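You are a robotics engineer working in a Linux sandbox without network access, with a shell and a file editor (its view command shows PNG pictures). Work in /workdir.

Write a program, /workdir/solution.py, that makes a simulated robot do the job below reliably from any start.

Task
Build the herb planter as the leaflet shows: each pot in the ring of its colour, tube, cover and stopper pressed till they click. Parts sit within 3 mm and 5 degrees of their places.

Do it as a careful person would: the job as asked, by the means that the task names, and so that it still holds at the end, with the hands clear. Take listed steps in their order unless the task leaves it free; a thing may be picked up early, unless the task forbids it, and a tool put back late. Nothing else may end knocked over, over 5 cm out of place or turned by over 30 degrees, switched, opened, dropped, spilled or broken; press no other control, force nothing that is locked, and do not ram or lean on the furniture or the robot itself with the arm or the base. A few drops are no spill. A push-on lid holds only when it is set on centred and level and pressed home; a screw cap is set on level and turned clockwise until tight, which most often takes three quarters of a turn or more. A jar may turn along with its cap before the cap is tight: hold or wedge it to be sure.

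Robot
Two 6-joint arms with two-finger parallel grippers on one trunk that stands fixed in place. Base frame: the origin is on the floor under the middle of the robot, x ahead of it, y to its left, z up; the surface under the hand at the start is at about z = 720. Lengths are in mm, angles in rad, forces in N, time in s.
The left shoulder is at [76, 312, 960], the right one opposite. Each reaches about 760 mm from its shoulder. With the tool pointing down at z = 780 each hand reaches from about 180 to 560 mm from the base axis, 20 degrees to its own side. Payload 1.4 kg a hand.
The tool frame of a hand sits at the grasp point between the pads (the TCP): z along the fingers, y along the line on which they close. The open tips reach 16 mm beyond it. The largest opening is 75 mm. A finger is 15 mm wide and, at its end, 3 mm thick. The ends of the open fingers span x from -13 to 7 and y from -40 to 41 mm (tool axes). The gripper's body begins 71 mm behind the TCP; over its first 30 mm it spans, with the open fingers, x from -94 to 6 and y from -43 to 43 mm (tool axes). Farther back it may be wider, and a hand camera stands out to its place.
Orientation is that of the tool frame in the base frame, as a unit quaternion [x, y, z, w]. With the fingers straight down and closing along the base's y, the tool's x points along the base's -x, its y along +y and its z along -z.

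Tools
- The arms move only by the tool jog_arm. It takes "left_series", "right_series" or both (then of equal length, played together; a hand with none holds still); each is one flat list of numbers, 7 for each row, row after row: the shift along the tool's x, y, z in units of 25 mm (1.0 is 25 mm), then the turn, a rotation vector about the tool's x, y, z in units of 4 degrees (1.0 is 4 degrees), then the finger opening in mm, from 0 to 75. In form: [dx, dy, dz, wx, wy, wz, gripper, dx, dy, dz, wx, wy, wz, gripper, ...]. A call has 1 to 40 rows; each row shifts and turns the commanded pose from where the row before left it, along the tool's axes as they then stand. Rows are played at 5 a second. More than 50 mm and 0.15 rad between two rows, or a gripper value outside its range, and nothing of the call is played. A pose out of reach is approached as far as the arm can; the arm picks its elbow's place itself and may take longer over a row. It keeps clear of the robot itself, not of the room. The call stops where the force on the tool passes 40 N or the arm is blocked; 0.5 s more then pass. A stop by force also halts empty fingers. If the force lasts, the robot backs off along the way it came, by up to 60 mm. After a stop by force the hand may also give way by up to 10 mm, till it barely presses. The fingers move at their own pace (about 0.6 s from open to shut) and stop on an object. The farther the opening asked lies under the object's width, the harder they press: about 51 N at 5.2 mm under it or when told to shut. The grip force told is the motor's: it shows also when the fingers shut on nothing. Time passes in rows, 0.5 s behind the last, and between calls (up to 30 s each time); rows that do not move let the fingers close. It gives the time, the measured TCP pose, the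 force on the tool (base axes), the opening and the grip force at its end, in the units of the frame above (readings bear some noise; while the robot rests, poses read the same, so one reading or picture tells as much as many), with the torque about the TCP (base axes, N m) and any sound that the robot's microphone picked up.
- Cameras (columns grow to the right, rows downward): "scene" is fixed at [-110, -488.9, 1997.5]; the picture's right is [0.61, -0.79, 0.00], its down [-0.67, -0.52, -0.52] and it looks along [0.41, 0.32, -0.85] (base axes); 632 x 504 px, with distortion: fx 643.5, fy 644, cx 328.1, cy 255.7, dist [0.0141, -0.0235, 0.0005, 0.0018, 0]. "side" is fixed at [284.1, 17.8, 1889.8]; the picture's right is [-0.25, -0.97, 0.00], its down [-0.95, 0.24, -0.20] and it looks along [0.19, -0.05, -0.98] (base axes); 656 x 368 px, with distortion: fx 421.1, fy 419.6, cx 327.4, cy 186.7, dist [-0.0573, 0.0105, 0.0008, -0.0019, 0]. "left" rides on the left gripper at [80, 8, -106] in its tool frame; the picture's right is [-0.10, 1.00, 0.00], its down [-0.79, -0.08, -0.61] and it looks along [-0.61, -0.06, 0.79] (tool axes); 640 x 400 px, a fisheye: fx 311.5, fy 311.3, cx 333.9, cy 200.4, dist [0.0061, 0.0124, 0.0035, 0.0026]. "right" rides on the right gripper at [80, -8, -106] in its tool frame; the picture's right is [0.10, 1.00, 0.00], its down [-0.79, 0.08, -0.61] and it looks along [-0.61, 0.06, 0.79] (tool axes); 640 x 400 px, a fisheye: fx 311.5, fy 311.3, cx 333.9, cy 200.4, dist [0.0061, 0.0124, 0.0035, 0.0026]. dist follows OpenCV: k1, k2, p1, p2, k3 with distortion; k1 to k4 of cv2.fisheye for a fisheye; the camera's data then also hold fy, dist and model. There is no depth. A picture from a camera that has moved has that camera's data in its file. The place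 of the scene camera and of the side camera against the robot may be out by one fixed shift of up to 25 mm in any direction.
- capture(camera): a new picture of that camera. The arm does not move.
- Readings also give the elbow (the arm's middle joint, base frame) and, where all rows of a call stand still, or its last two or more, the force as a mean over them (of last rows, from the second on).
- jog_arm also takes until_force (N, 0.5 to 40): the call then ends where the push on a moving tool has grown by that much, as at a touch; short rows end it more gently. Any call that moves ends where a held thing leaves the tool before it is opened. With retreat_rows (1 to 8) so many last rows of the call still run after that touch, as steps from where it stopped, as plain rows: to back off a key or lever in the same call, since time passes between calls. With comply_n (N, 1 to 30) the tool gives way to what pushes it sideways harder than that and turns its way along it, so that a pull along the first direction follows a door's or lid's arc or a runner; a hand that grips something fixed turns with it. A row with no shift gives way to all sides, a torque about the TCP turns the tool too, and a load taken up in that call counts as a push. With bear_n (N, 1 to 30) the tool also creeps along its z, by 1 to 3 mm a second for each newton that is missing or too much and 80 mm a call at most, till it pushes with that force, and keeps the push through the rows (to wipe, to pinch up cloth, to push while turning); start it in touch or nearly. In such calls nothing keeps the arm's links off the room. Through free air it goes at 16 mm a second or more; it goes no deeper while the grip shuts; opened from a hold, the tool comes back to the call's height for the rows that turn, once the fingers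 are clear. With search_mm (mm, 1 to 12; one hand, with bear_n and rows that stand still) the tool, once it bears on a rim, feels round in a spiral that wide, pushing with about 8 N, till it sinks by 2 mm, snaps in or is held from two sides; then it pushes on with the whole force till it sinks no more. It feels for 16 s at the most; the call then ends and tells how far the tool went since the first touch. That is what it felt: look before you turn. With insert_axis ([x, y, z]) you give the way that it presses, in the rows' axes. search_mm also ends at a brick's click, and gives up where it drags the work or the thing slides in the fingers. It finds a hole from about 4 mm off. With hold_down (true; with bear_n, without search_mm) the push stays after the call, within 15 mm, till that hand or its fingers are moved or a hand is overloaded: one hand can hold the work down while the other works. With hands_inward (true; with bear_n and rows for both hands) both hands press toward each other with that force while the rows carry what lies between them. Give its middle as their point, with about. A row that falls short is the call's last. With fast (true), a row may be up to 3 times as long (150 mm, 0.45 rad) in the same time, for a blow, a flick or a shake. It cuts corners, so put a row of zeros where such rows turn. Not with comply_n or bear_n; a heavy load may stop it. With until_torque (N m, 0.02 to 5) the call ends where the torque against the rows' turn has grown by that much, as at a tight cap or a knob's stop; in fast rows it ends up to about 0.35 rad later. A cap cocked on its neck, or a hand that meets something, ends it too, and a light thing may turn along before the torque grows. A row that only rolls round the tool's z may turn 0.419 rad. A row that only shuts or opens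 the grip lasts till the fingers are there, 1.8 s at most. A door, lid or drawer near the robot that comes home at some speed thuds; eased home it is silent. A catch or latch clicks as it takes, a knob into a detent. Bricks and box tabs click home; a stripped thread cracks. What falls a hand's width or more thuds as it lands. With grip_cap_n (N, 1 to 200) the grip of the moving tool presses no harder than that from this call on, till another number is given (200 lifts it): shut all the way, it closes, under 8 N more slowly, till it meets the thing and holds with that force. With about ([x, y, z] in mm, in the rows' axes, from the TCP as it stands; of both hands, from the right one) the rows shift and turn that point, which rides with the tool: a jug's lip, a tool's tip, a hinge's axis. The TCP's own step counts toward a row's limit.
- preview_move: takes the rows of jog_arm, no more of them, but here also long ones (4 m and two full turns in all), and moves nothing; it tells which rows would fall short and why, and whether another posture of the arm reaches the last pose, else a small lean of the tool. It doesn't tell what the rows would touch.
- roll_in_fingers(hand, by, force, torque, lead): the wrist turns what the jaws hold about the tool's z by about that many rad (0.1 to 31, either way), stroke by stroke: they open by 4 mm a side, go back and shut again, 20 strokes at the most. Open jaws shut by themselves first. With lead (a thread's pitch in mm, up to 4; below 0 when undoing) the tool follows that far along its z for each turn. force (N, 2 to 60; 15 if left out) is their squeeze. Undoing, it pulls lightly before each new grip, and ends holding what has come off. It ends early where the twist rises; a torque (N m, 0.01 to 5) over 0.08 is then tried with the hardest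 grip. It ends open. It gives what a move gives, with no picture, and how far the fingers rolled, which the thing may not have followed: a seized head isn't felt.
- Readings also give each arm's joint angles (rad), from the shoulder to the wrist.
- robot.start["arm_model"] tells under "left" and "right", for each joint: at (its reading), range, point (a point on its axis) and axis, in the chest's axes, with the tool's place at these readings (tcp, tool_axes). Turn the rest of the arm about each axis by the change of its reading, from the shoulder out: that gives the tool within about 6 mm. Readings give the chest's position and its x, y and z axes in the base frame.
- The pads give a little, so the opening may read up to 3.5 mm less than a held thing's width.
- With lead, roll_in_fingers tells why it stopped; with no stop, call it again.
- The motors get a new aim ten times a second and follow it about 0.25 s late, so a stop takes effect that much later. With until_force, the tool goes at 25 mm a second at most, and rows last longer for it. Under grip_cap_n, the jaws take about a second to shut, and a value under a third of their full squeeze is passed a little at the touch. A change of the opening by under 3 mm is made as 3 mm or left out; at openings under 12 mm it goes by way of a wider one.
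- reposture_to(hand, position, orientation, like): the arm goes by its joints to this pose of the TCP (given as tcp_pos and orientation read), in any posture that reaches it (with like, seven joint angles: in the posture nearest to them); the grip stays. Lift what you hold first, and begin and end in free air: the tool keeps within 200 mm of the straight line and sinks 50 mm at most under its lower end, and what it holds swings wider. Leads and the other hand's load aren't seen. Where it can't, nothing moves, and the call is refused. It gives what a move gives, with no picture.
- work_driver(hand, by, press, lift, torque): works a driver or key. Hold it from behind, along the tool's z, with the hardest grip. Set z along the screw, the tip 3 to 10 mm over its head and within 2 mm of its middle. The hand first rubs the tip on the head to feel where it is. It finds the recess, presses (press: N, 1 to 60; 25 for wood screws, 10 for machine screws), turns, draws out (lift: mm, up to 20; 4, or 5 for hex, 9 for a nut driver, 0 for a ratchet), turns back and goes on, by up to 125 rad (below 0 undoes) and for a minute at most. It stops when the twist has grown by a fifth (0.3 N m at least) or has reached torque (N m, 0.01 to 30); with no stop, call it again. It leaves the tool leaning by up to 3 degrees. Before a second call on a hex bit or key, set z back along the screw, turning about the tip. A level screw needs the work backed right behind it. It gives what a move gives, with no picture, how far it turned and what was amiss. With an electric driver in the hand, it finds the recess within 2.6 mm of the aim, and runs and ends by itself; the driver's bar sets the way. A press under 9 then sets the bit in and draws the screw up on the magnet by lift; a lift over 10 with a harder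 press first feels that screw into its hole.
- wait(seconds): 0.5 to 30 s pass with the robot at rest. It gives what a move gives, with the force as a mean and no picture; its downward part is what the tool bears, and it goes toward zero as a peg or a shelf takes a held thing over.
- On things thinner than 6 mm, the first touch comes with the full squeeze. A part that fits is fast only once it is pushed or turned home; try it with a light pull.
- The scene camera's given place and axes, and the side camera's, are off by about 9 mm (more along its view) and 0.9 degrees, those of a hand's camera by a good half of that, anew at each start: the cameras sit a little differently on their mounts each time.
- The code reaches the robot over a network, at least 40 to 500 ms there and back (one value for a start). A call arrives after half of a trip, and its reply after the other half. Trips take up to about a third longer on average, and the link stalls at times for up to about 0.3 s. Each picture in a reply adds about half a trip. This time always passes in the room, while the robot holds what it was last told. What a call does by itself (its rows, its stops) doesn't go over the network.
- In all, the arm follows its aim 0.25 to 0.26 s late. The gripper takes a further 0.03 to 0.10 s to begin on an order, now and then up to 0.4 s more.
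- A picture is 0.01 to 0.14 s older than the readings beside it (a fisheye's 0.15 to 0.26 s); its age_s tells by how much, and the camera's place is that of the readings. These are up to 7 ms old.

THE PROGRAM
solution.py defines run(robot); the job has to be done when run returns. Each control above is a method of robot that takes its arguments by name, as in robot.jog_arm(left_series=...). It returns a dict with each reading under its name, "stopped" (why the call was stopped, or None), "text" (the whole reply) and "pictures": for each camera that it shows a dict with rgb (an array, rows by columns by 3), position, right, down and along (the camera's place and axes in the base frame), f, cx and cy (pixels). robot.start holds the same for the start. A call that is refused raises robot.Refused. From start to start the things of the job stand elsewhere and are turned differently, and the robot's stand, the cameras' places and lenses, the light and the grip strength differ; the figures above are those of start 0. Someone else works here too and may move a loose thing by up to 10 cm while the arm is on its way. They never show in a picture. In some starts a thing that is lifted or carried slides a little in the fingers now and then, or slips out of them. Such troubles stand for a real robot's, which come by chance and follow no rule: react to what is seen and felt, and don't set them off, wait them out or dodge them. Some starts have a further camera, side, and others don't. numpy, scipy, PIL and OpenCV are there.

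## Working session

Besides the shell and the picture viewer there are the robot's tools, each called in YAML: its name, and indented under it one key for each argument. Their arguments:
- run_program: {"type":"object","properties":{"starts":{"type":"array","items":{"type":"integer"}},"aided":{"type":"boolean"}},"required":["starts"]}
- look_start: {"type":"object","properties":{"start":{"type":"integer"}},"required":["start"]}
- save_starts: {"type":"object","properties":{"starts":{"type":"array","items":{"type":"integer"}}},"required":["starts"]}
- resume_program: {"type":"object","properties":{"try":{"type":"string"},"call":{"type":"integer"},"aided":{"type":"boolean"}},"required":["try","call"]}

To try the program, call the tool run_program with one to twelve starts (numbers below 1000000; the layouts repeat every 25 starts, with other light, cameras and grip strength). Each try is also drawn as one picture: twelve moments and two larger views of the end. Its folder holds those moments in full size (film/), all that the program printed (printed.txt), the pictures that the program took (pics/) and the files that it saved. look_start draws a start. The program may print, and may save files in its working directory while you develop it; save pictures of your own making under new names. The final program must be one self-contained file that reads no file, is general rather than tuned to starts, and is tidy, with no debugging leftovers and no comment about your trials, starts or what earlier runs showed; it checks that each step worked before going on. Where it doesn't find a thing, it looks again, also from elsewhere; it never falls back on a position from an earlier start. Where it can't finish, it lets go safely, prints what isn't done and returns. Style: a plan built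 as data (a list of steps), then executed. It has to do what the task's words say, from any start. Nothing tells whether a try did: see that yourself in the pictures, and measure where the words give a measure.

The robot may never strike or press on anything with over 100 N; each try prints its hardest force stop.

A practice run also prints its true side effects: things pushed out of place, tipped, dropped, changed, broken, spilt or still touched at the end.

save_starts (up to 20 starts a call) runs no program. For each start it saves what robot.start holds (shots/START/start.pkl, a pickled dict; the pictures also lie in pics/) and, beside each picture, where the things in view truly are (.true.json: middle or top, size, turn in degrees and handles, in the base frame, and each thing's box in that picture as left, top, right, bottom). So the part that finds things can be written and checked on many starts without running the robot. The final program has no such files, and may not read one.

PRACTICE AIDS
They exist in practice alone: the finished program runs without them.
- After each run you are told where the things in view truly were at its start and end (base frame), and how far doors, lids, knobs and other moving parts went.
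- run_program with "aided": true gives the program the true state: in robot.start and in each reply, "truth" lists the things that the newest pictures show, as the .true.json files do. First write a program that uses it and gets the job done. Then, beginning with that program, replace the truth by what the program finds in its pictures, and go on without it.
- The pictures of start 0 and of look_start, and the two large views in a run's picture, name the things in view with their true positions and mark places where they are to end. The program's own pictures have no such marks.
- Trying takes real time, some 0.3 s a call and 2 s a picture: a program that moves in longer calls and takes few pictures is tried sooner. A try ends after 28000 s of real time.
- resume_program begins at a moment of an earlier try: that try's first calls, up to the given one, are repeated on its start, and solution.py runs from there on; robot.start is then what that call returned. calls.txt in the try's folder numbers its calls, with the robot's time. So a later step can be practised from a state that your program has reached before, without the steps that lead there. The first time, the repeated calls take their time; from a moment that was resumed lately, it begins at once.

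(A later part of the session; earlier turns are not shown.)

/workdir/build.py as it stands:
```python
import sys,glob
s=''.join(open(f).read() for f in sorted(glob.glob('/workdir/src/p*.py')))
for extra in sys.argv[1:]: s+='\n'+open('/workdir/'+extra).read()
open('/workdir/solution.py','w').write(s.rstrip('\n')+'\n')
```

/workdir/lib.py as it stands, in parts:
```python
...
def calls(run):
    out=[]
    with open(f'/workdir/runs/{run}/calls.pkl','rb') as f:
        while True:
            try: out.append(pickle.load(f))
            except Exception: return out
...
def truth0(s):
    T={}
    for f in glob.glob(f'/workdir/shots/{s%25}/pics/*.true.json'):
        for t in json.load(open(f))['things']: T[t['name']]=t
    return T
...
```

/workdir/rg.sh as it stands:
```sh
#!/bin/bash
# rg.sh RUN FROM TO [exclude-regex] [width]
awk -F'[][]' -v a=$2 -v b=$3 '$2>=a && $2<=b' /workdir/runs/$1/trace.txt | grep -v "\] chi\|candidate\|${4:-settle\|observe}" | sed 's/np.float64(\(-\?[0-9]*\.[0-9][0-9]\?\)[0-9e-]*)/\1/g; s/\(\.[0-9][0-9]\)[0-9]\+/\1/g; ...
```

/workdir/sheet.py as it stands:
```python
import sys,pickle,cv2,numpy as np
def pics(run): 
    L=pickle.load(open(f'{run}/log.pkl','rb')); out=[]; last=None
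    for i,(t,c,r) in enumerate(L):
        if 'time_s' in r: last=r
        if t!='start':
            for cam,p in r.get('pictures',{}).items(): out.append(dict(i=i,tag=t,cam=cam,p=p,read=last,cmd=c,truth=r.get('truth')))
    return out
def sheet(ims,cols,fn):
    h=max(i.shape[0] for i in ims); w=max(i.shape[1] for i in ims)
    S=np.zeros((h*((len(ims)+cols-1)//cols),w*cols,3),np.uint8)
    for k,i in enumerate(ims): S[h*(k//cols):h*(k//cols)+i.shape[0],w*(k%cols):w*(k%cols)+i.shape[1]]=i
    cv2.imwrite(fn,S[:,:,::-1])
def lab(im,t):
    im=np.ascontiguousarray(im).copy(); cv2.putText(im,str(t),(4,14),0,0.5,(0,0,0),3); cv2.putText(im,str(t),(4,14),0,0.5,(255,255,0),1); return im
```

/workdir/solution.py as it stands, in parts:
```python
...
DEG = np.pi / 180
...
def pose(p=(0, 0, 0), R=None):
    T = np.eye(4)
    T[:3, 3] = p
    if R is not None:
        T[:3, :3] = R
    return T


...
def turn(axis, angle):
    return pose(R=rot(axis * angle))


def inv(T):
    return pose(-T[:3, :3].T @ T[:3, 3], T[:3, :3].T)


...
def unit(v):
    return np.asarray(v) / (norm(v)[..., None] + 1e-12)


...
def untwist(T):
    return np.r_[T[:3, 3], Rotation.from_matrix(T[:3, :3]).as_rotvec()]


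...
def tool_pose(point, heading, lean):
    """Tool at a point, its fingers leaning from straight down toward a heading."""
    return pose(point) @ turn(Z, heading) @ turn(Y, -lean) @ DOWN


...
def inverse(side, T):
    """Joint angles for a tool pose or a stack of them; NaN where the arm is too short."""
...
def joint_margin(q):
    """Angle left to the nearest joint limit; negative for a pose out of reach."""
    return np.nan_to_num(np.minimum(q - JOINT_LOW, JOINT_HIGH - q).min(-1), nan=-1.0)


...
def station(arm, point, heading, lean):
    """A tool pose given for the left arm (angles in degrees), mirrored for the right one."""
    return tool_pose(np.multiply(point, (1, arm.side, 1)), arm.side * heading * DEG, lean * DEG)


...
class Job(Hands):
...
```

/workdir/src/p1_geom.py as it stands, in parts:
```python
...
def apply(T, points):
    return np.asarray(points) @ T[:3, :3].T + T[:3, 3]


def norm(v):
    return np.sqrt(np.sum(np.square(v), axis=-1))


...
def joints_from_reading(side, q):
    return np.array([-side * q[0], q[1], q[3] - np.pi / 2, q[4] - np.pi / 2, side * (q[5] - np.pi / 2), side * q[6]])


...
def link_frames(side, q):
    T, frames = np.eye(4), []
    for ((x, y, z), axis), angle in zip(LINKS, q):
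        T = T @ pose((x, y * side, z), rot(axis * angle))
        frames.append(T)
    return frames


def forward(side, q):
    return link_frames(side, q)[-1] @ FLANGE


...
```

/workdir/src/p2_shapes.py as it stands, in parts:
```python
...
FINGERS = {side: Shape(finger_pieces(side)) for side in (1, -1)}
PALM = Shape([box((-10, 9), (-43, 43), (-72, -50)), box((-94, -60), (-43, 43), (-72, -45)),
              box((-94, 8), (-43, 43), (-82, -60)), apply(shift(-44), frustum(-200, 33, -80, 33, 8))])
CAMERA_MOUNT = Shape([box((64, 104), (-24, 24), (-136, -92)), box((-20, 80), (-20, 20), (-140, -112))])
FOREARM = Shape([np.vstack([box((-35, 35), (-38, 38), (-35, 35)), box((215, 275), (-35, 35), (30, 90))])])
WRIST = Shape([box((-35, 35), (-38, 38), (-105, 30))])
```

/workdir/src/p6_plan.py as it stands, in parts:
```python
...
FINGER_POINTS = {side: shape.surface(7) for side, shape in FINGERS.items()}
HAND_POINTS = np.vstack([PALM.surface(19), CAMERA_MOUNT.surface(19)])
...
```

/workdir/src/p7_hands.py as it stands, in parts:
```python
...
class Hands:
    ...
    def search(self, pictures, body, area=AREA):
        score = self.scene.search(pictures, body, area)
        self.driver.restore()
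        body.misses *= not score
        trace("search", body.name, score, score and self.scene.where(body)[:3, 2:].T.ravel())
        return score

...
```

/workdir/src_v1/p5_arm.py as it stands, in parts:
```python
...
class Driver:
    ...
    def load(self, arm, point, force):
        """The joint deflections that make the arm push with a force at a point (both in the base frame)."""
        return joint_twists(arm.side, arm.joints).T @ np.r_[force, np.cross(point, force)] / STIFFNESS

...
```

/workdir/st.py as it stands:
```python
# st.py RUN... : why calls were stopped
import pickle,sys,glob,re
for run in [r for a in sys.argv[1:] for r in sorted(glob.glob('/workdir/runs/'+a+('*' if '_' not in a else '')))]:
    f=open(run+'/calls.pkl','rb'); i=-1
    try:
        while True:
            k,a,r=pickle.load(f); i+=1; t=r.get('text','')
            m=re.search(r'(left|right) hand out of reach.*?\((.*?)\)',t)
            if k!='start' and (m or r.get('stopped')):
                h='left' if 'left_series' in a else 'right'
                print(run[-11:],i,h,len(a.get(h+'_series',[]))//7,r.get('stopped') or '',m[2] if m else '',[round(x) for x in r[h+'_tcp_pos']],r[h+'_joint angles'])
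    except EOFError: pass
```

```bash
cd /workdir; python st.py 025 | cut -c1-220; python - <<'E'
from lib import *
C=calls('025_start14')
for i,(k,a,r) in enumerate(C):
    if "robot's body" in r.get('text',''):
        print(i,k,r['text'][:700]); break
print(C[0][2].keys()); print(C[0][2]['arm_model'])
E
```

```text
025_start10 166 left 2  row 1: the arm would meet the other arm; short by 13.0 mm and 0.017 rad [359, 60, 855] [0.773, 0.66, 0.0, 1.456, 1.08, 1.595, -0.864]
025_start10 176 right 15  row 15: the arm would meet the other arm; short by 8.0 mm and 0.052 rad [381, -101, 871] [0.274, 0.473, 0.0, 1.806, 0.855, 0.658, -1.492]
025_start14 89 right 4  row 1: the arm would meet the robot's body; short by 10.0 mm and 0.017 rad [207, -402, 819] [-0.878, -0.054, 0.0, 2.592, 0.541, 1.433, 0.621]
025_start14 112 right 4  row 1: the arm would meet the robot's body; short by 13.0 mm and 0.035 rad [207, -403, 821] [-0.878, -0.08, 0.0, 2.602, 0.538, 1.442, 0.627]
025_start14 136 right 4  row 1: the arm would meet the robot's body; short by 9.0 mm and 0.017 rad [210, -406, 821] [-0.871, -0.066, 0.0, 2.588, 0.539, 1.447, 0.632]
/025_start2 266 left 9 stopped in row 9 (left hand): the arm was blocked; the commanded pose is now the measured one  [610, 149, 816] [0.272, 0.892, 0.0, 1.293, 0.307, 1.625, 0.152]
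025_start23 548 right 7 stopped in row 7 (right hand): the held thing left the tool; the commanded pose is now the measured one  [574, -246, 806] [0.099, 1.105, 0.0, 0.819, 1.007, 1.651, 0.382]
/025_start8 733 left 6  row 5: the arm would meet the robot's body; short by 5.0 mm and 0.0 rad [322, -105, 845] [1.223, 0.813, 0.0, 1.365, 0.808, 2.508, 1.349]
/025_start8 736 left 5  row 1: the arm would meet the robot's body; short by 19.0 mm and 0.035 rad [321, -104, 846] [1.223, 0.812, 0.0, 1.363, 0.817, 2.508, 1.356]
/025_start8 738 left 5  row 1: the arm would meet the robot's body; short by 21.0 mm and 0.035 rad [322, -104, 846] [1.225, 0.812, 0.0, 1.361, 0.817, 2.51, 1.356]
/025_start8 740 left 5  row 1: the arm would meet the robot's body; short by 22.0 mm and 0.035 rad [321, -104, 847] [1.225, 0.81, 0.0, 1.361, 0.819, 2.51, 1.358]
89 jog_arm time_s: 149.7
left_tcp_pos: [284.2, 321.4, 966.1]
left_orientation: [0.027, 0.999, -0.014, 0.028]
left_force: [1.0, -0.5, 0.1]
left_torque: [0.01, -0.01, 0.07]
left_gripper_width: 75.0
left_grip_force: 0.1
left_joint angles: [-0.093, -0.059, 0.0, 1.93, 1.218, 1.536, -0.147]
left_elbow: [64.1, 300.1, 1223.9]
right_tcp_pos: [207.2, -402.3, 818.9]
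right_orientation: [0.678, 0.731, 0.064, 0.04]
right_force: [-0.8, 0.1, 1.1]
right_torque: [0.0, 0.08, -0.01]
right_gripper_width: 31.9
right_grip_force: 0.0
right_joint angles: [-0.878, -0.054, 0.0, 2.592, 0.541, 1.433, 0.621]
right_elbow: [64.1, -305.0, 1223.9]
right hand out of reach, approached as far as the arm can: row 1 (row 1: the arm would me
dict_keys(['stopped', 'text', 'time_s', 'left_tcp_pos', 'left_orientation', 'left_force', 'left_torque', 'left_gripper_width', 'left_grip_force', 'left_joint angles', 'left_elbow', 'right_tcp_pos', 'right_orientation', 'right_force', 'right_torque', 'right_gripper_width', 'right_grip_force', 'right_joint angles', 'right_elbow', 'chest position', 'chest axes', 'truth', 'pictures', 'arm_model'])
{'left': {'at': [0.27733, 0.22462, 0.0, 1.55404, 1.35804, 1.5769, 0.26983], 'range': [[-2.58309, 3.01942], [-1.53589, 2.05949], [0.0, 0.0], [0.03491, 3.05433], [-1.53589, 1.53589], [0.03491, 3.10669], [-2.05949, 2.05949]], 'point': [[60.0, 300.0, -40.9], [79.2, 294.5, 0.0], [79.2, 294.5, 0.0], [135.8, 278.4, 257.4], [378.2, 209.4, 265.5], [416.6, 198.5, 191.7], [378.8, 209.5, 156.2]], 'axis': [[0.0, 0.0, -1.0], [0.2738, 0.9618, 0.0], [0.0, 0.0, 0.0], [0.2738, 0.9618, 0.0], [0.2738, 0.9618, 0.0], [0.9618, -0.2738, 0.0049], [-0.0064, -0.0046, 1.0]], 'slides': [False, False, False, False, False, False, False], 'tcp': [335.7, 210.4, 25.0], 'tool_axes': [[-1.0, 0.0076, -0.0064], [0.0076, 1.0, 0.0046], [0.0064, 0.0046, -1.0]]}, 'right': {'at': [0.54472, 0.27332, 0.0, 1.4666, 1.39522, 1.56067, 0.53337], 'range': [[-2.58309, 3.01942], [-1.53589, 2.05949], [0.0, 0.0], [0.03491, 3.05433], [-1.53589, 1.53589], [0.03491, 3.10669], [-2.05949, 2.05949]], 'point': [[60.0, -300.0, -40.9], [77.1, -289.6, 0.0], [77.1, -289.6, 0.0], [138.0, -252.7, 254.2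], [353.2, -122.3, 272.1], [387.4, -101.6, 198.4], [353.7, -121.7, 162.8]], 'axis': [[0.0, 0.0, 1.0], [-0.5182, 0.8553, 0.0], [0.0, 0.0, 0.0], [-0.5182, 0.8553, 0.0], [-0.5182, 0.8553, 0.0], [-0.8553, -0.5182, -0.0064], [0.0003, 0.0119, -0.9999]], 'slides': [False, False, False, False, False, False, False], 'tcp': [309.7, -120.6, 31.8], 'tool_axes': [[-0.9999, -0.0113, -0.0004], [-0.0113, 0.9999, 0.0119], [0.0003, 0.0119, -0.9999]]}}
```

```bash
cd /workdir; ls runs/025_start14 runs/025_start14/film; ls runs/*/probe.pkl; python - <<'E'
import pickle,glob
o=pickle.load(open(sorted(glob.glob('runs/*/probe.pkl'))[-1],'rb'))
print(len(o)); 
for x in o[:2]: print(x[2][:900]); print('--')
E
```

```text
runs/025_start14:
calls.pkl
calls.txt
film
film.png
pics
printed.txt
solution.py
trace.txt
tracks.pkl

runs/025_start14/film:
00_0s.png
01_16s.png
02_27s.png
03_44s.png
04_55s.png
05_99s.png
06_112s.png
07_133s.png
08_150s.png
09_183s.png
10_206s.png
11_233s.png
runs/024_start0/probe.pkl
420
left hand would fall short: row 21, 22, 23, 24, 25, 26, 27, 28, 29, 30, 31, 32, 33, 34, 35, 36, 37, 38, 39, 40 (row 21: the arm would meet the other arm; short by 8.0 mm and 0.0 rad; another posture of the arm reaches the last pose)
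--
left hand would fall short: row 36, 37, 38, 39, 40 (row 36: the arm would meet the other arm; short by 5.0 mm and 0.0 rad; another posture of the arm reaches the last pose)
--
```

View /workdir/runs/025_start14/film/08_150s.png

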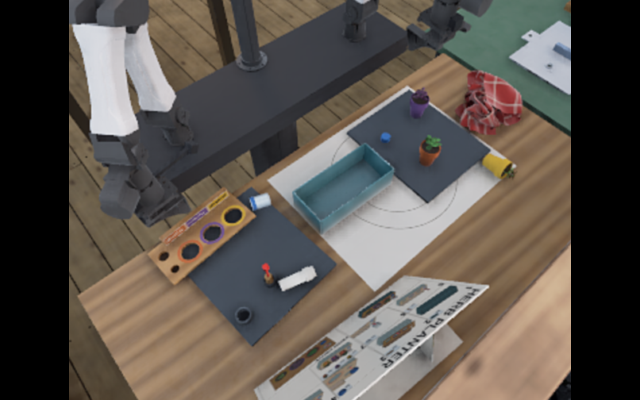

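```bash
cd /workdir; bash rg.sh 025_start14 50 140 | cut -c1-200 | head -60
```

```text
[51] berth 0.12 [507.37 -41.52 719.29] -89.06 [375. -34. 720.] -90.0 []
[62] take miss planter [-0.06 -0.54 0.32]
[63] gripped 5.0 55.4
[76] DONE draw the planter near
[84] fetch deck right 0.90 18 [ -0.1 1. 0.03 0.99 0.09 0.1 0.09 0.04 -0.99 205.25 -396.37 766.38]
[90] TROUBLE lay the deck into the planter the right arm was stopped on its way 
[100] fetch deck right 1.02 18 [ -0.09 1. 0.03 0.99 0.09 0.09 0.09 0.04 -1. 205.34 -396.28 766.49]
[100] TROUBLE lay the deck into the planter the right arm has no clear path 
[107] fetch deck right 1.03 18 [ -0.09 1. 0.03 0.99 0.09 0.09 0.09 0.04 -1. 205.34 -396.27 766.5 ]
[113] TROUBLE lay the deck into the planter the right arm was stopped on its way 
[123] fetch deck right 1.10 18 [ -0.09 1. 0.03 0.99 0.09 0.09 0.09 0.04 -1. 205.57 -396.27 766.59]
[123] TROUBLE lay the deck into the planter the right arm has no clear path 
[131] fetch deck right 1.10 18 [ -0.09 1. 0.03 0.99 0.09 0.09 0.08 0.04 -1. 205.51 -396.2 766.57]
[137] TROUBLE lay the deck into the planter the right arm was stopped on its way 
```

```bash
cd /workdir; cat > t_probe2.py <<'E'
def run(robot):
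    import pickle
    job=Job(robot); R,L=job.arms; rng=np.random.default_rng(2); out=[]
    row=lambda a,b: np.r_[untwist(inv(a)@b)/np.repeat([25,4*DEG],3),40.]
    while len(out)<900:
        arm,oth=(R,L) if len(out)%2 else (L,R)
        B=tool_pose((rng.uniform(130,300),arm.side*rng.uniform(-200,620),rng.uniform(730,960)),rng.uniform(-180,180)*DEG,rng.uniform(0,60)*DEG)@turn(Z,rng.uniform(-3.2,3.2))
        d=unit(np.r_[1,rng.normal(0,.2),rng.normal(0,.1)])
        Bs=np.array([pose(d*mm)@B for mm in np.linspace(195,0,40)])
        ok=joint_margin(inverse(arm.side,Bs))>.06
        if not ok[0]: continue
        n=40 if ok.all() else int(np.argmin(ok))
        if n<22: continue
        Bs=Bs[:n]; A=station(oth,(300,520,980),20,0)
        l=[row(a,b) for a,b in zip([arm.tool,*Bs],Bs)]; r=[row(oth.tool,A)]+[row(A,A)]*(n-1)
        try: t=robot.preview_move(**{arm.name+'_series':np.ravel(l).tolist(),oth.name+'_series':np.ravel(r).tolist()})['text']
        except robot.Refused as e: t='REFUSED '+str(e)
        out.append((arm.side,Bs,t))
    pickle.dump(out,open('probe.pkl','wb'))
E
python build.py t_probe2.py; tail -3 solution.py
```

```text
        except robot.Refused as e: t='REFUSED '+str(e)
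        out.append((arm.side,Bs,t))
    pickle.dump(out,open('probe.pkl','wb'))
```

run_program:
  starts: [0]
  aided: true

```text
start 0: the program ran to its end; ended at 59 s after 900 calls; force stops 0; side effects: none; picture: runs/026_start0/film.png
truly, at the start (base frame, mm): teal planter middle [594.0, -75.0, 755.0], turned -95.0 degrees; planter deck middle [403.0, -327.0, 751.0], turned -91.0 degrees; basil pot middle [580.0, 196.0, 778.0], turned 60.0 degrees; purple basil pot middle [450.0, 159.0, 777.0], turned -12.0 degrees; oregano pot middle [486.0, 312.0, 776.0], turned -16.0 degrees; level float middle [591.0, -370.0, 779.0], turned -90.0 degrees; gauge tube middle [498.0, -276.0, 745.0], turned -33.0 degrees; gauge cover middle [543.0, -402.0, 747.0], turned 162.0 degrees; filler stopper middle [342.0, 112.0, 741.0], turned 136.0 degrees; red towel middle [549.0, 502.0, 742.0], its own corners [[506.0, 397.0, 746.0], [638.0, 437.0, 723.0], [559.0, 464.0, 780.0], [450.0, 609.0, 723.0]], 19% lying open; planter parts board middle [511.0, -359.0, 734.0], turned -90.0 degrees; herb pot board middle [488.0, 240.0, 725.0], turned -88.0 degrees
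truly, at the end (base frame, mm): teal planter middle [594.0, -75.0, 755.0], turned -95.0 degrees; planter deck middle [403.0, -327.0, 751.0], turned -91.0 degrees; basil pot middle [580.0, 196.0, 778.0], turned 60.0 degrees; purple basil pot middle [450.0, 159.0, 777.0], turned -12.0 degrees; oregano pot middle [486.0, 312.0, 776.0], turned -16.0 degrees; level float middle [591.0, -370.0, 779.0], turned -90.0 degrees; gauge tube middle [498.0, -276.0, 745.0], turned -33.0 degrees; gauge cover middle [543.0, -402.0, 747.0], turned 162.0 degrees; filler stopper middle [342.0, 112.0, 741.0], turned 136.0 degrees; red towel middle [549.0, 502.0, 742.0], its own corners [[506.0, 397.0, 746.0], [638.0, 437.0, 723.0], [559.0, 464.0, 780.0], [450.0, 609.0, 723.0]], 19% lying open; planter parts board middle [511.0, -359.0, 734.0], turned -90.0 degrees; herb pot board middle [488.0, 240.0, 725.0], turned -88.0 degrees
```

```bash
cd /workdir; export OMP_NUM_THREADS=1; cat > b1.py <<'E'
from lib import *
import re,collections
o=pickle.load(open('runs/026_start0/probe.pkl','rb'))
cnt=collections.Counter(); D=[]
for side,Bs,t in o:
    m=re.search(r'\(row (\d+): (.*?);',t)
    why=m[2] if m else t[:40]; cnt[why,(m and m[1]=='1')]+=1
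    if m and 'body' in why and int(m[1])>1:
        k=int(m[1])-1; s=float(re.search(r'short by ([\d.]+) mm',t)[1])
        D.append((side,Bs[k-1],Bs[k],s))
print(cnt,len(D))
pickle.dump((D,[(s,B) for s,B,t in o if 'short' not in t and 'REFUSED' not in t]),open('body.pkl','wb'))
rows=[]
for side,A,B,s in D:
    q=inverse(side,A); L=link_frames(side,q)
    parts={'palm':apply(A,PALM.corners),'cam':apply(A,CAMERA_MOUNT.corners),'fing':apply(A,np.vstack([FINGERS[1].corners+20*Y,FINGERS[-1].corners-20*Y])),'wrist':apply(L[3],WRIST.corners),'fore':apply(L[2],FOREARM.corners)}
    rows.append((side,A[:3,3],{k:v[v[:,0].argmin()] for k,v in parts.items()},q))
for side,p,d,q in rows[:70]:
    k=min(['palm','cam','fing','wrist'],key=lambda k:d[k][0])
    print(side,p.round(),k,d[k].round(),q)
E
python b1.py
```

```text
Counter({('every row is in reach', None): 559, ("the arm would meet the robot's body", False): 329, ('joint 4 at its end (1 is at the shoulder)', True): 10, ('the arm would meet the other arm', False): 2}) 329
1 [ 276. -166.  904.] wrist [  75.  -87. 1058.] [-1.43  0.75 -0.09 -1.17  0.83 -1.21]
1 [185. -26. 834.] cam [ 55.  54. 917.] [-1.03  0.12  0.97 -1.72 -0.13  1.2 ]
1 [313. 156. 786.] wrist [139.  74. 848.] [-1.07  0.82  0.53 -0.76  0.86 -1.77]
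1 [232. 415. 730.] wrist [157. 409. 995.] [ 0.58  0.31  1.17 -1.71  0.18  0.73]
-1 [ 207. -317.  848.] cam [ 142. -197.  884.] [ 0.21 -0.18  0.99 -0.66 -0.53 -1.38]
1 [205. 329. 781.] fing [177. 331. 781.] [-0.2   0.6   0.7  -0.66  0.11 -1.1 ]
1 [170.  33. 802.] cam [ 94. 117. 886.] [-0.69  0.41  0.92 -1.58 -0.74  0.83]
-1 [ 285. -163.  799.] wrist [ 143. -210. 1036.] [ 0.51 -0.04  1.21 -1.56  0.31  1.84]
-1 [ 207. -226.  805.] palm [ 176. -134.  863.] [ 0.54  0.22  0.83 -0.77  0.16  1.11]
1 [163. 341. 910.] cam [  80.  276. 1004.] [ 0.52 -0.44  0.88 -0.42  0.    0.37]
-1 [ 208. -372.  893.] palm [ 146. -286.  930.] [-0.08 -0.47  0.98 -0.5  -0.12  1.88]
1 [202. 335. 784.] fing [175. 339. 780.] [ 0.09  0.36  0.84 -0.76  0.38  1.32]
-1 [ 204. -341.  823.] cam [ 129. -430.  903.] [-0.27 -0.01  0.95 -0.76  0.23  1.18]
1 [215. 177. 780.] cam [144. 248. 879.] [-0.77  0.3   0.84 -1.06  0.04 -0.28]
1 [259. 240. 746.] cam [143. 352. 809.] [ 0.2   0.48  0.99 -1.43 -0.8  -0.73]
-1 [ 221. -172.  832.] palm [ 142. -128.  899.] [ 0.64 -0.17  1.02 -0.96  0.29  1.41]
-1 [206. -54. 835.] cam [131.  34. 915.] [ 0.94  0.29  0.52 -0.66 -0.08 -1.93]
1 [198. 250. 876.] wrist [  87.  343. 1118.] [ 0.17 -0.82  1.22 -0.71 -0.2   1.12]
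1 [214. 409. 849.] palm [136. 481. 887.] [ 0.89 -0.01  0.84 -0.72 -0.06  1.12]
-1 [ 172. -164.  901.] palm [ 134. -270.  914.] [ 0.22 -0.38  1.02 -0.52  0.43 -1.77]
-1 [211.   4. 868.] wrist [  80. -104. 1096.] [ 1.27  0.03  0.79 -1.28 -0.08  1.38]
-1 [228. 106. 846.] palm [123. 143. 917.] [ 1.3   0.78 -0.27 -0.55 -0.11  1.03]
1 [ 354. -131.  774.] wrist [ 150. -154.  796.] [-1.29  1.37 -0.65 -0.65  1.01 -1.58]
-1 [ 234. -285.  935.] wrist [  88. -198. 1018.] [ 0.94 -0.43  1.01 -0.44 -0.62  1.41]
1 [194. 427. 933.] palm [  30.  513. 1028.] [ 1.49 -0.06  0.8  -0.49 -0.85 -0.08]
-1 [ 214. -465.  766.] palm [ 129. -526.  808.] [-1.02  0.33  0.86 -1.14  0.03 -1.1 ]
1 [163. 437. 796.] cam [ 74. 464. 902.] [ 0.81  0.35  0.75 -0.8  -0.04 -0.62]
-1 [ 251. -369.  763.] palm [ 180. -444.  845.] [-0.55  0.2   1.06 -1.28 -0.01 -1.33]
1 [207. 224. 864.] wrist [136. 168. 996.] [-0.79 -0.23  0.95 -0.71  0.09 -1.  ]
-1 [ 306. -359.  769.] cam [ 148. -367.  839.] [-0.42  0.19  1.09 -1.66  0.4   0.43]
1 [233. 538. 780.] wrist [ 74. 474. 996.] [ 1.27  0.32  1.03 -1.82 -0.47  0.56]
-1 [194. -94. 825.] cam [ 124. -153.  932.] [ 0.72  0.33  0.61 -0.86  0.37 -0.14]
1 [197. 132. 855.] cam [109. 194. 946.] [-0.83  0.06  0.71 -0.8  -0.07  0.05]
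-1 [249. 115. 834.] wrist [ 111.   82. 1071.] [ 1.34  0.73 -0.06 -0.96 -0.5   0.26]
1 [ 175. -163.  946.] palm [   4. -184. 1053.] [-1.59  0.89 -0.7  -0.25  1.02  0.87]
-1 [ 266. -287.  751.] wrist [ 130. -194.  967.] [ 0.69  0.46  1.25 -1.93 -0.65  0.6 ]
1 [217. 312. 834.] cam [ 88. 311. 949.] [-0.49 -0.18  1.14 -1.02  0.47 -0.23]
-1 [ 271. -496.  786.] cam [ 134. -437.  874.] [-0.84  0.25  0.84 -1.42  0.19  0.13]
1 [182. 278. 859.] cam [106. 245. 972.] [-0.36  0.13  0.78 -0.53  0.18  0.18]
-1 [175.  95. 886.] cam [ 75.  41. 969.] [ 1.08  0.34  0.36 -1.08  0.28 -1.24]
-1 [ 201. -369.  834.] cam [ 157. -360.  968.] [-0.64  0.49  0.55 -0.47  0.12 -0.16]
1 [292. -60. 837.] wrist [ 96.  88. 974.] [-1.22  0.43  0.86 -2.17  0.34 -1.32]
1 [ 251. -110.  806.] wrist [ 153.   27. 1024.] [-1.11  0.5   0.49 -1.59 -0.29 -1.06]
1 [180. 104. 956.] wrist [  28.  278. 1110.] [-1.2  -0.97  1.16 -1.17  0.24 -0.  ]
-1 [ 236. -380.  746.] cam [ 151. -288.  812.] [-0.07  0.46  0.91 -1.25 -0.57 -0.63]
-1 [ 243. -446.  842.] cam [ 139. -314.  881.] [-0.12  0.03  1.07 -1.36 -0.93 -0.38]
1 [265. 239. 760.] cam [149. 229. 888.] [-0.19  0.28  0.96 -1.34 -0.08  0.19]
-1 [ 269. -236.  780.] palm [ 182. -175.  859.] [ 0.52  0.15  1.03 -1.19 -0.03  1.58]
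-1 [310. 174. 743.] cam [153. 179. 815.] [ 1.12  0.95 -0.1  -1.25 -0.36 -1.5 ]
1 [285.  59. 772.] wrist [ 158.   45. 1025.] [-1.06  0.5   0.62 -1.18  0.22 -1.51]
-1 [304.  99. 804.] cam [153.  39. 863.] [ 0.94  0.54  0.55 -1.81 -0.02 -1.14]
1 [251. -90. 714.] palm [ 154. -121.  762.] [-1.2   1.06 -0.25 -0.75 -0.02 -1.23]
1 [306. 222. 814.] wrist [139. 115. 842.] [-0.98  0.63  0.84 -1.21  1.01 -1.01]
1 [ 187. -100.  856.] cam [  69. -100.  982.] [-1.17  0.49  0.15 -0.81  0.04  1.57]
1 [306. -34. 791.] wrist [121.  27. 995.] [-1.21  0.59  0.57 -1.49  0.96  1.95]
1 [197. 482. 762.] cam [ 94. 512. 854.] [ 0.76  0.32  0.89 -1.18 -0.02 -1.24]
-1 [ 253. -321.  834.] cam [  91. -326.  895.] [-0.5  -0.35  1.23 -1.29  0.47 -0.  ]
-1 [ 190. -440.  873.] wrist [  66. -542.  939.] [-1.39  0.63  0.47 -0.25  0.52 -0.55]
1 [212. -20. 852.] palm [115. -71. 926.] [-1.27  0.53  0.11 -0.6   0.08 -0.98]
1 [212. 403. 819.] palm [177. 388. 873.] [ 0.5   0.01  0.93 -0.92  0.3   0.9 ]
1 [204. 239. 851.] palm [169. 258. 905.] [ 0.21 -0.04  0.99 -0.69 -0.31  1.13]
1 [242. 457. 822.] wrist [ 107.  416. 1067.] [ 0.88 -0.17  1.14 -1.34  0.01  1.26]
1 [196. 244. 835.] cam [127. 337. 917.] [-0.11  0.04  0.9  -0.73 -0.42 -0.73]
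1 [200. 333. 863.] cam [ 115.  359. 1011.] [-0.28 -0.22  1.01 -0.72  0.28 -0.62]
-1 [ 240. -378.  828.] wrist [ 151. -502.  911.] [-0.98  0.51  0.66 -0.68  0.62 -0.26]
1 [203. 210. 804.] cam [153. 244. 932.] [-0.65  0.47  0.62 -0.67  0.03 -0.22]
-1 [ 294. -218.  751.] cam [ 144. -284.  806.] [-0.1   0.42  1.19 -2.05  0.71  0.12]
1 [289. 445. 744.] cam [143. 362. 783.] [ 0.15  0.58  1.24 -2.47  0.7  -0.1 ]
-1 [212.  59. 872.] palm [  67.   85. 1012.] [ 1.44  0.55  0.11 -0.81 -0.74 -0.3 ]
1 [186. 313. 751.] fing [159. 322. 752.] [ 0.08  0.68  0.71 -0.76  0.23  1.  ]
```

```bash
cd /workdir; export OMP_NUM_THREADS=1; cat > b2.py <<'E'
from lib import *
from scipy.optimize import least_squares
D,OK=pickle.load(open('body.pkl','rb'))
def frames(side,T):
    L=link_frames(side,inverse(side,T)); return np.array([T,L[3],L[2]])
S=np.array([s for s,*_ in D]); 
# boundary: the asked pose B is short by s mm
FB=[]
for side,A,B,s in D:
    d=unit(A[:3,3]-B[:3,3]); FB.append(frames(side,pose(d*min(s,10))@B))
FB=np.array(FB)
FO=np.array([frames(s,B[-1]) for s,B in OK]); SO=np.array([s for s,_ in OK])
def boxd(p,lo,hi):
    q=np.maximum(lo-p,p-hi); return norm(np.maximum(q,0))+np.minimum(q.max(-1),0)
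def body(p,b):
    px,py,z0,z1,pr,bx,br,bz=b
    plat=boxd(p,np.array([-300,-py,z0]),np.array([px,py,z1]))
    pil=norm(p[...,:2]-[bx,0])-pr
    q=np.stack([np.hypot(p[...,0]-60,np.abs(p[...,1])-300)-br,np.abs(p[...,2]-940)-bz],-1)
    base=norm(np.maximum(q,0))+np.minimum(q.max(-1),0)
    return np.stack([plat,pil,base],-1)
sph0=np.array([[84,0,-112,30],[-44,0,-100,45],[-10,25,-65,25],[-10,-25,-65,25],[-80,25,-65,25],[-80,-25,-65,25],[-44,0,-166,40],[0,0,0,25],[-10,0,-35,30],[30,0,-125,25],[0,0,-74,40],[0,0,0,40]],float)
fr=np.array([0]*10+[1,1])
def dist(F,x,full=False):
    b=x[:8]; s=x[8:].reshape(-1,4)
    p=np.einsum('nkij,kj->nki',F[:,fr,:3,:3],s[:,:3])+F[:,fr,:3,3]
    d=body(p,b)-s[:,3,None]
    return d if full else d.min((1,2))
x0=np.r_[140,420,860,920,50,0,50,40,sph0.ravel()]
def res(x): return np.r_[dist(FB,x),np.minimum(dist(FO,x),0),(x-x0)*.03]
for sc in (15,6,3):
    r=least_squares(res,x0 if sc==15 else r.x,loss='soft_l1',f_scale=sc)
x=r.x; print(x[:8].round()); print(x[8:].reshape(-1,4).round())
e=dist(FB,x); print(np.percentile(e,[0,2,10,50,90,98,100]),np.sort(dist(FO,x))[:10])
d=dist(FB,x,True).reshape(len(FB),-1).argmin(1)
import collections; print(sorted(collections.Counter((int(i//3),int(i%3)) for i in d).items()))
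for i in np.argsort(-np.abs(e))[:15]: print(S[i],FB[i,0,:3,3].round(),round(e[i]),divmod(d[i],3),inverse(S[i],FB[i,0]))
pickle.dump((FB,S,FO,SO,x),open('body2.pkl','wb'))
E
python b2.py; python - <<'E'
from lib import *
for s in range(25):
    T=truth0(s); d=T['planter deck']; a=d['yaw']*DEG
    print(s,d['centre'],d['yaw'],'rail x %.0f'%(d['centre'][0]-47*np.sin(a)), 'min x of others',min((t['centre'][0],n) for n,t in T.items() if n!='planter deck'))
E
```

```text
0 [403.0, -327.0, 751.0] -91.0 rail x 450 min x of others (342.0, 'filler stopper')
1 [371.0, -239.0, 751.0] -88.0 rail x 418 min x of others (319.0, 'oregano pot')
2 [372.0, -290.0, 751.0] -90.0 rail x 419 min x of others (307.0, 'purple basil pot')
3 [349.0, -377.0, 751.0] -128.0 rail x 386 min x of others (394.0, 'purple basil pot')
4 [444.0, -403.0, 751.0] -80.0 rail x 490 min x of others (380.0, 'purple basil pot')
5 [368.0, -274.0, 751.0] -93.0 rail x 415 min x of others (309.0, 'purple basil pot')
6 [365.0, -496.0, 751.0] -96.0 rail x 412 min x of others (310.0, 'basil pot')
7 [290.0, -383.0, 751.0] -91.0 rail x 337 min x of others (382.0, 'filler stopper')
8 [321.0, -317.0, 751.0] -79.0 rail x 367 min x of others (347.0, 'oregano pot')
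9 [368.0, -457.0, 751.0] -119.0 rail x 409 min x of others (358.0, 'filler stopper')
10 [375.0, -388.0, 751.0] 81.0 rail x 329 min x of others (296.0, 'basil pot')
11 [351.0, -325.0, 751.0] -80.0 rail x 397 min x of others (391.0, 'oregano pot')
12 [363.0, -328.0, 751.0] -102.0 rail x 409 min x of others (348.0, 'purple basil pot')
13 [270.0, -291.0, 751.0] 76.0 rail x 224 min x of others (307.0, 'oregano pot')
14 [263.0, -396.0, 750.0] 94.0 rail x 216 min x of others (283.0, 'gauge cover')
15 [327.0, -264.0, 751.0] -92.0 rail x 374 min x of others (376.0, 'oregano pot')
16 [360.0, -329.0, 751.0] 121.0 rail x 320 min x of others (332.0, 'oregano pot')
17 [362.0, -249.0, 749.0] 92.0 rail x 315 min x of others (410.0, 'purple basil pot')
18 [341.0, -218.0, 751.0] -84.0 rail x 388 min x of others (372.0, 'purple basil pot')
19 [381.0, -407.0, 751.0] 99.0 rail x 335 min x of others (380.0, 'filler stopper')
20 [385.0, -200.0, 751.0] -98.0 rail x 432 min x of others (331.0, 'filler stopper')
21 [469.0, -378.0, 751.0] -94.0 rail x 516 min x of others (391.0, 'oregano pot')
22 [380.0, -307.0, 751.0] -89.0 rail x 427 min x of others (384.0, 'oregano pot')
23 [381.0, -222.0, 751.0] -179.0 rail x 382 min x of others (367.0, 'basil pot')
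24 [344.0, -239.0, 751.0] -88.0 rail x 391 min x of others (300.0, 'purple basil pot')Traceback (most recent call last):
  File "/workdir/b2.py", line 32, in <module>
    r=least_squares(res,x0 if sc==15 else r.x,loss='soft_l1',f_scale=sc)
    return func(*args, **kwargs)
    vector_fun = VectorFunction(
        fun_wrapped,
    ...<6 lines>...
        workers=workers
    )
    self._update_fun()
    ~~~~~~~~~~~~~~~~^^
    self.f = self.fun_wrapped(xp_copy(self.x))
             ~~~~~~~~~~~~~~~~^^^^^^^^^^^^^^^^^
    return np.atleast_1d(self.fun(x))
                         ~~~~~~~~^^^
    return self.f(x, *self.args, **self.kwargs)
           ~~~~~~^^^^^^^^^^^^^^^^^^^^^^^^^^^^^^
  File "/workdir/b2.py", line 30, in res
    def res(x): return np.r_[dist(FB,x),np.minimum(dist(FO,x),0),(x-x0)*.03]
                             ~~~~^^^^^^
  File "/workdir/b2.py", line 26, in dist
    p=np.einsum('nkij,kj->nki',F[:,fr,:3,:3],s[:,:3])+F[:,fr,:3,3]
      ~~~~~~~~~~~~~~~~~~~~~~~~~~~~~~~~~~~~~~~~~~~~~~~^~~~~~~~~~~~~
ValueError: operands could not be broadcast together with shapes (329,12,3) (12,329,3) 
```

```bash
cd /workdir; export OMP_NUM_THREADS=1; sed -i "s/p=np.einsum('nkij,kj->nki',F\[:,fr,:3,:3\],s\[:,:3\])+F\[:,fr,:3,3\]/G=F[:,fr]; p=np.einsum('nkij,kj->nki',G[...,:3,:3],s[:,:3])+G[...,:3,3]/" b2.py; python b2.py
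```

```text
[165. 427. 795. 857.  62. -57.  65.  32.]
[[  85.   -3. -120.   16.]
 [ -54.   -4.  -72.   49.]
 [ -23.   24.  -48.   43.]
 [ -15.  -28.  -38.   37.]
 [ -82.   51.  -60.   14.]
 [ -82.  -47.  -61.   17.]
 [ -43.    1. -174.   29.]
 [ -27.   14.   52.   -5.]
 [ -12.    4.    1.   29.]
 [  19.    4.  -92.    3.]
 [ -23.   -6.  -84.   13.]
 [   5.    1.   -9.   48.]]
[-16.55 -10.62  -6.22   0.08   5.79  11.41  41.92] [-13.95  -9.34  -6.44  -4.68  -4.23  -4.13  -2.25  -2.15  -1.89  -1.33]
[((0, 0), 80), ((0, 2), 21), ((1, 0), 4), ((1, 2), 2), ((2, 0), 56), ((2, 2), 6), ((3, 0), 60), ((3, 2), 3), ((4, 0), 20), ((4, 2), 2), ((5, 0), 23), ((5, 2), 2), ((6, 0), 9), ((7, 0), 4), ((8, 0), 27), ((9, 0), 1), ((10, 0), 3), ((11, 0), 6)]
1 [195. 427. 933.] 42 (np.int64(0), np.int64(2)) [ 1.48 -0.06  0.8  -0.5  -0.85 -0.07]
1 [ 176. -163.  946.] 29 (np.int64(1), np.int64(2)) [-1.59  0.89 -0.69 -0.26  1.02  0.87]
1 [184. 270. 927.] 26 (np.int64(2), np.int64(2)) [ 0.35 -0.3   0.83 -0.37 -0.41  0.12]
-1 [ 211. -299.  895.] 21 (np.int64(0), np.int64(2)) [-0.01 -0.32  0.85 -0.59 -0.07 -0.32]
1 [143. 149. 757.] -17 (np.int64(3), np.int64(0)) [-0.55  0.76  0.65 -0.84 -0.43  0.4 ]
1 [168.  33. 802.] -16 (np.int64(8), np.int64(0)) [-0.69  0.4   0.93 -1.58 -0.74  0.84]
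1 [220. 312. 834.] -16 (np.int64(0), np.int64(2)) [-0.48 -0.16  1.13 -1.02  0.47 -0.24]
1 [206. 425. 854.] 15 (np.int64(8), np.int64(0)) [ 0.35  0.18  0.7  -0.43  0.16 -1.91]
1 [162. 437. 796.] -12 (np.int64(8), np.int64(0)) [ 0.81  0.35  0.75 -0.8  -0.04 -0.62]
-1 [ 228. -262.  835.] -12 (np.int64(0), np.int64(2)) [ 0.66 -0.21  1.11 -1.04 -0.56 -0.43]
1 [204.  59. 801.] 12 (np.int64(8), np.int64(0)) [-0.54  0.61  0.59 -0.88 -0.64  1.28]
1 [288. 445. 744.] 12 (np.int64(0), np.int64(0)) [ 0.15  0.58  1.24 -2.47  0.7  -0.11]
-1 [190. -92. 866.] -11 (np.int64(8), np.int64(0)) [ 1.11  0.4   0.32 -0.39  0.08  0.96]
-1 [ 200. -386.  876.] 11 (np.int64(8), np.int64(0)) [-0.6  -0.56  1.06 -0.61  0.29  1.9 ]
1 [179. 148. 761.] -11 (np.int64(3), np.int64(0)) [-0.73  0.3   0.95 -1.24 -0.06  0.55]
```

```bash
cd /workdir; export OMP_NUM_THREADS=1; cat > b3.py <<'E'
from lib import *
from scipy.optimize import least_squares
FB,S,FO,SO,x=pickle.load(open('body2.pkl','rb'))
fing=np.vstack([p+Y*s*20 for s,p in FINGER_POINTS.items()])[::3]
def cloud(F): return np.concatenate([np.einsum('nij,kj->nki',F[:,0,:3,:3],P)+F[:,None,0,:3,3] for P in (HAND_POINTS,fing)],1)
off=np.r_[np.full(len(HAND_POINTS),6),np.zeros(len(fing))]
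CB,CO=cloud(FB),cloud(FO)
def dist(p,b,full=False):
    px,py,z0,z1,bx,by0,by1,bz=b
    ay=np.abs(p[...,1])
    plat=np.max([p[...,0]-px,ay-py,z0-p[...,2],p[...,2]-z1],0)
    base=np.max([p[...,0]-bx,ay-by1,by0-ay,860-p[...,2],p[...,2]-bz],0)
    d=np.stack([plat,base],-1)-off[:,None]
    return d if full else d.min((1,2))
x0=np.array([160,427,795,870,125,235,365,1000.])
for sc in (15,6,3):
    r=least_squares(lambda b:np.r_[dist(CB,b),np.minimum(dist(CO,b),0),(b-x0)*.03],x0 if sc==15 else r.x,loss='soft_l1',f_scale=sc)
b=r.x; print(b.round()); e=dist(CB,b); print(np.percentile(e,[0,2,10,25,50,75,90,98,100]),np.sort(dist(CO,b))[:10])
d=dist(CB,b,True).reshape(len(FB),-1).argmin(1); P=np.vstack([HAND_POINTS,fing])
for i in np.argsort(-e)[:30]: print(S[i],FB[i,0,:3,3].round(),round(e[i]),P[d[i]//2].round(),d[i]%2,CB[i,d[i]//2].round(),inverse(S[i],FB[i,0]))
for side,rd in ((-1,[-0.878,-0.054,0,2.592,0.541,1.433,0.621]),(1,[1.223,0.813,0,1.365,0.808,2.508,1.349])):
    T=forward(side,joints_from_reading(side,rd)); print(dist(cloud(np.array([[T]])),b,True).min(1))
E
python b3.py
```

```text
[244. 474. 861. 851. 100. 259. 330. 998.]
[-14.33  -9.19  -1.2   -1.02  -0.38   3.35   5.48  17.54  28.54] [-8.54 -8.13 -6.35 -4.87 -4.85 -1.26 -1.23 -1.22 -1.22 -1.21]
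-1 [ 172. -164.  901.] 29 [-94. -43. -45.] 1 [ 134. -270.  914.] [ 0.22 -0.38  1.02 -0.52  0.43 -1.77]
-1 [ 210. -372.  892.] 27 [ 5. 20. 16.] 0 [ 191. -384.  878.] [-0.08 -0.46  0.98 -0.5  -0.11  1.88]
1 [164. 262. 940.] 27 [  9.  43. -50.] 1 [132. 261. 999.] [-0.06 -0.39  0.75 -0.13  0.07  1.37]
1 [171. 307. 891.] 24 [-11. -20.  11.] 0 [191. 311. 876.] [ 0.49 -0.23  0.9  -0.41 -0.08  0.86]
1 [ 176. -163.  946.] 23 [-60. -43. -72.] 1 [ 122. -230. 1003.] [-1.59  0.89 -0.69 -0.26  1.02  0.87]
-1 [ 181. -286.  942.] 23 [ 64.  24. -92.] 1 [ 128. -344. 1026.] [ 0.35 -0.62  0.82 -0.32  0.03  0.87]
-1 [ 206. -458.  794.] 18 [  9.  11. -64.] 0 [ 176. -497.  837.] [-1.47  0.87  0.52 -0.64  0.76 -0.47]
-1 [ 269. -366.  751.] 17 [ -32.  -28. -152.] 0 [ 240. -494.  838.] [-0.88  1.04  0.36 -0.45  0.5  -1.44]
1 [220. 303. 934.] 17 [-94. -43. -60.] 1 [121. 236. 936.] [-0.84 -0.44  0.98 -0.37  0.53 -1.3 ]
1 [171. -55. 729.] 16 [ -32.  -28. -152.] 0 [265.  10. 838.] [-0.88  0.93  0.37 -1.5  -1.01 -0.02]
-1 [ 232. -286.  935.] 16 [-94.  43. -60.] 1 [ 122. -240.  930.] [ 0.94 -0.44  1.01 -0.43 -0.62  1.4 ]
1 [219. 245. 953.] 16 [ -44.   33. -116.] 1 [ 122.  295. 1020.] [-0.21 -1.27  1.13 -0.6   0.14  1.54]
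-1 [162.  -3. 889.] 16 [ -1. -24.   8.] 0 [170. -11. 867.] [ 0.84  0.09  0.77 -1.27  0.7  -0.47]
1 [180. 257. 888.] 15 [-60. -43. -45.] 1 [104. 238. 923.] [-1.14 -0.06  0.94 -0.35  0.31 -1.37]
-1 [177.  95. 885.] 15 [-11. -20.  11.] 0 [184.  81. 866.] [ 1.07  0.34  0.36 -1.08  0.28 -1.23]
1 [354. -12. 716.] 14 [ -11.    0. -200.] 0 [206. -64. 840.] [-1.18  1.1   0.13 -1.3   0.84 -1.48]
-1 [164. -36. 885.] 11 [-11. -20.  11.] 0 [175. -39. 863.] [ 0.79  0.25  0.54 -0.81  0.67 -0.27]
1 [242. 233. 898.] 11 [ 104.   24. -136.] 1 [116. 329. 966.] [ 0.33  0.01  0.87 -0.71 -0.89 -0.19]
1 [184. 270. 927.] 11 [ 64.  24. -92.] 1 [ 116.  299. 1014.] [ 0.35 -0.3   0.83 -0.37 -0.41  0.12]
1 [277.  13. 883.] 9 [-94. -43. -45.] 0 [166.  23. 866.] [-1.12 -0.04  1.09 -1.86  0.17 -1.66]
1 [195. 427. 933.] 9 [104.  24. -92.] 1 [ 97. 345. 993.] [ 1.48 -0.06  0.8  -0.5  -0.85 -0.07]
1 [168. 247. 880.] 9 [ 5. 20. 16.] 0 [185. 252. 860.] [-0.35 -0.45  0.99 -0.52 -0.29 -1.02]
1 [176.  89. 874.] 8 [-11. -20.  11.] 0 [183.  70. 859.] [-1.01  0.27  0.42 -0.48  0.11  0.86]
-1 [199. -68. 878.] 7 [ 5. 20. 16.] 0 [182. -74. 858.] [ 0.83 -0.16  0.86 -1.01  0.57  1.34]
1 [270. 319. 895.] 7 [ 104.  -24. -136.] 1 [112. 267. 943.] [-0.5  -0.22  0.99 -0.96  0.81  0.09]
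-1 [ 188. -303.  957.] 6 [-68. -43. -52.] 1 [ 112. -341. 1003.] [-0.57 -0.6   0.79 -0.12  0.14 -1.62]
-1 [ 205. -317.  848.] 6 [  7. -24.  -5.] 0 [ 181. -318.  855.] [ 0.21 -0.19  1.   -0.66 -0.53 -1.38]
1 [201. 249. 877.] 6 [ 5. 20. 16.] 0 [186. 248. 855.] [ 0.16 -0.8   1.21 -0.72 -0.2   1.13]
-1 [ 223. -293.  819.] 6 [-39.  22. -35.] 0 [ 197. -260.  857.] [ 0.22 -0.22  1.12 -0.92  0.09  1.47]
-1 [190. -92. 866.] 6 [ -1. -20.   3.] 0 [206. -84. 857.] [ 1.11  0.4   0.32 -0.39  0.08  0.96]
[[-0.65 50.56]]
[[-1.05 88.08]]
```

```bash
cd /workdir; export OMP_NUM_THREADS=1; sed -i 's/x0=np.array(\[160,427,795,870,125,235,365,1000.\])/x0=np.array([160,427,770,870,125,235,365,1000.])/; s/(b-x0)\*.03\]/(b-x0)*np.array([.03,.03,.5,.1,.03,.03,.03,.03])]/' b3.py; python b3.py
```

```text
[235. 477. 857. 848. 100. 259. 331. 999.]
[-15.1   -9.81  -1.35  -1.13  -0.48   4.58   5.77  18.86  30.61] [-9.3  -7.61 -7.11 -5.63 -5.38 -1.41 -1.39 -1.38 -1.38 -1.38]
-1 [ 210. -372.  892.] 31 [ 5. 20. 16.] 0 [ 191. -384.  878.] [-0.08 -0.46  0.98 -0.5  -0.11  1.88]
1 [171. 307. 891.] 28 [-11. -20.  11.] 0 [191. 311. 876.] [ 0.49 -0.23  0.9  -0.41 -0.08  0.86]
-1 [ 172. -164.  901.] 28 [-94. -43. -45.] 1 [ 134. -270.  914.] [ 0.22 -0.38  1.02 -0.52  0.43 -1.77]
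1 [164. 262. 940.] 26 [  9.  43. -50.] 1 [132. 261. 999.] [-0.06 -0.39  0.75 -0.13  0.07  1.37]
1 [ 176. -163.  946.] 23 [-60. -43. -72.] 1 [ 122. -230. 1003.] [-1.59  0.89 -0.69 -0.26  1.02  0.87]
-1 [ 181. -286.  942.] 22 [ 64.  24. -92.] 1 [ 128. -344. 1026.] [ 0.35 -0.62  0.82 -0.32  0.03  0.87]
-1 [162.  -3. 889.] 19 [ -1. -24.   8.] 0 [170. -11. 867.] [ 0.84  0.09  0.77 -1.27  0.7  -0.47]
1 [171. -55. 729.] 18 [ -44.  -33. -128.] 0 [256. -15. 832.] [-0.88  0.93  0.37 -1.5  -1.01 -0.02]
-1 [177.  95. 885.] 18 [-11. -20.  11.] 0 [184.  81. 866.] [ 1.07  0.34  0.36 -1.08  0.28 -1.23]
1 [220. 303. 934.] 18 [-94. -43. -60.] 1 [121. 236. 936.] [-0.84 -0.44  0.98 -0.37  0.53 -1.3 ]
-1 [ 232. -286.  935.] 16 [-94.  43. -60.] 1 [ 122. -240.  930.] [ 0.94 -0.44  1.01 -0.43 -0.62  1.4 ]
1 [219. 245. 953.] 15 [ -44.   33. -116.] 1 [ 122.  295. 1020.] [-0.21 -1.27  1.13 -0.6   0.14  1.54]
1 [180. 257. 888.] 15 [-60. -43. -45.] 1 [104. 238. 923.] [-1.14 -0.06  0.94 -0.35  0.31 -1.37]
-1 [164. -36. 885.] 15 [-11. -20.  11.] 0 [175. -39. 863.] [ 0.79  0.25  0.54 -0.81  0.67 -0.27]
-1 [ 206. -458.  794.] 14 [  9.  11. -64.] 0 [ 176. -497.  837.] [-1.47  0.87  0.52 -0.64  0.76 -0.47]
-1 [ 269. -366.  751.] 13 [ -32.  -28. -152.] 0 [ 240. -494.  838.] [-0.88  1.04  0.36 -0.45  0.5  -1.44]
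1 [277.  13. 883.] 13 [-94. -43. -45.] 0 [166.  23. 866.] [-1.12 -0.04  1.09 -1.86  0.17 -1.66]
1 [168. 247. 880.] 13 [ 5. 20. 16.] 0 [185. 252. 860.] [-0.35 -0.45  0.99 -0.52 -0.29 -1.02]
1 [176.  89. 874.] 11 [-11. -20.  11.] 0 [183.  70. 859.] [-1.01  0.27  0.42 -0.48  0.11  0.86]
-1 [199. -68. 878.] 11 [ 5. 20. 16.] 0 [182. -74. 858.] [ 0.83 -0.16  0.86 -1.01  0.57  1.34]
1 [354. -12. 716.] 10 [ -11.    0. -200.] 0 [206. -64. 840.] [-1.18  1.1   0.13 -1.3   0.84 -1.48]
1 [242. 233. 898.] 10 [ 104.   24. -136.] 1 [116. 329. 966.] [ 0.33  0.01  0.87 -0.71 -0.89 -0.19]
1 [184. 270. 927.] 10 [ 64.  24. -92.] 1 [ 116.  299. 1014.] [ 0.35 -0.3   0.83 -0.37 -0.41  0.12]
1 [195. 427. 933.] 8 [104.  24. -92.] 1 [ 97. 345. 993.] [ 1.48 -0.06  0.8  -0.5  -0.85 -0.07]
-1 [ 200. -386.  876.] 8 [ 5. 20. 16.] 0 [ 184. -383.  856.] [-0.6  -0.56  1.06 -0.61  0.29  1.9 ]
1 [178.  48. 879.] 8 [ 5. 20. 16.] 0 [169.  55. 856.] [-0.72 -0.1   0.96 -1.27 -0.51  0.95]
-1 [ 204. -358.  870.] 8 [-11. -20.  11.] 0 [ 187. -369.  855.] [-0.76  0.05  0.78 -0.56  0.22 -0.49]
1 [201. 249. 877.] 7 [ 5. 20. 16.] 0 [186. 248. 855.] [ 0.16 -0.8   1.21 -0.72 -0.2   1.13]
1 [ 277. -166.  904.] 7 [-94. -43. -45.] 0 [ 178. -196.  861.] [-1.43  0.75 -0.09 -1.17  0.83 -1.21]
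1 [212. 401. 865.] 6 [-11.  20.  11.] 0 [191. 401. 850.] [ 1.   -0.12  0.91 -0.74 -0.24  0.94]
[[ 1.54 49.8 ]]
[[-0.56 88.6 ]]
```

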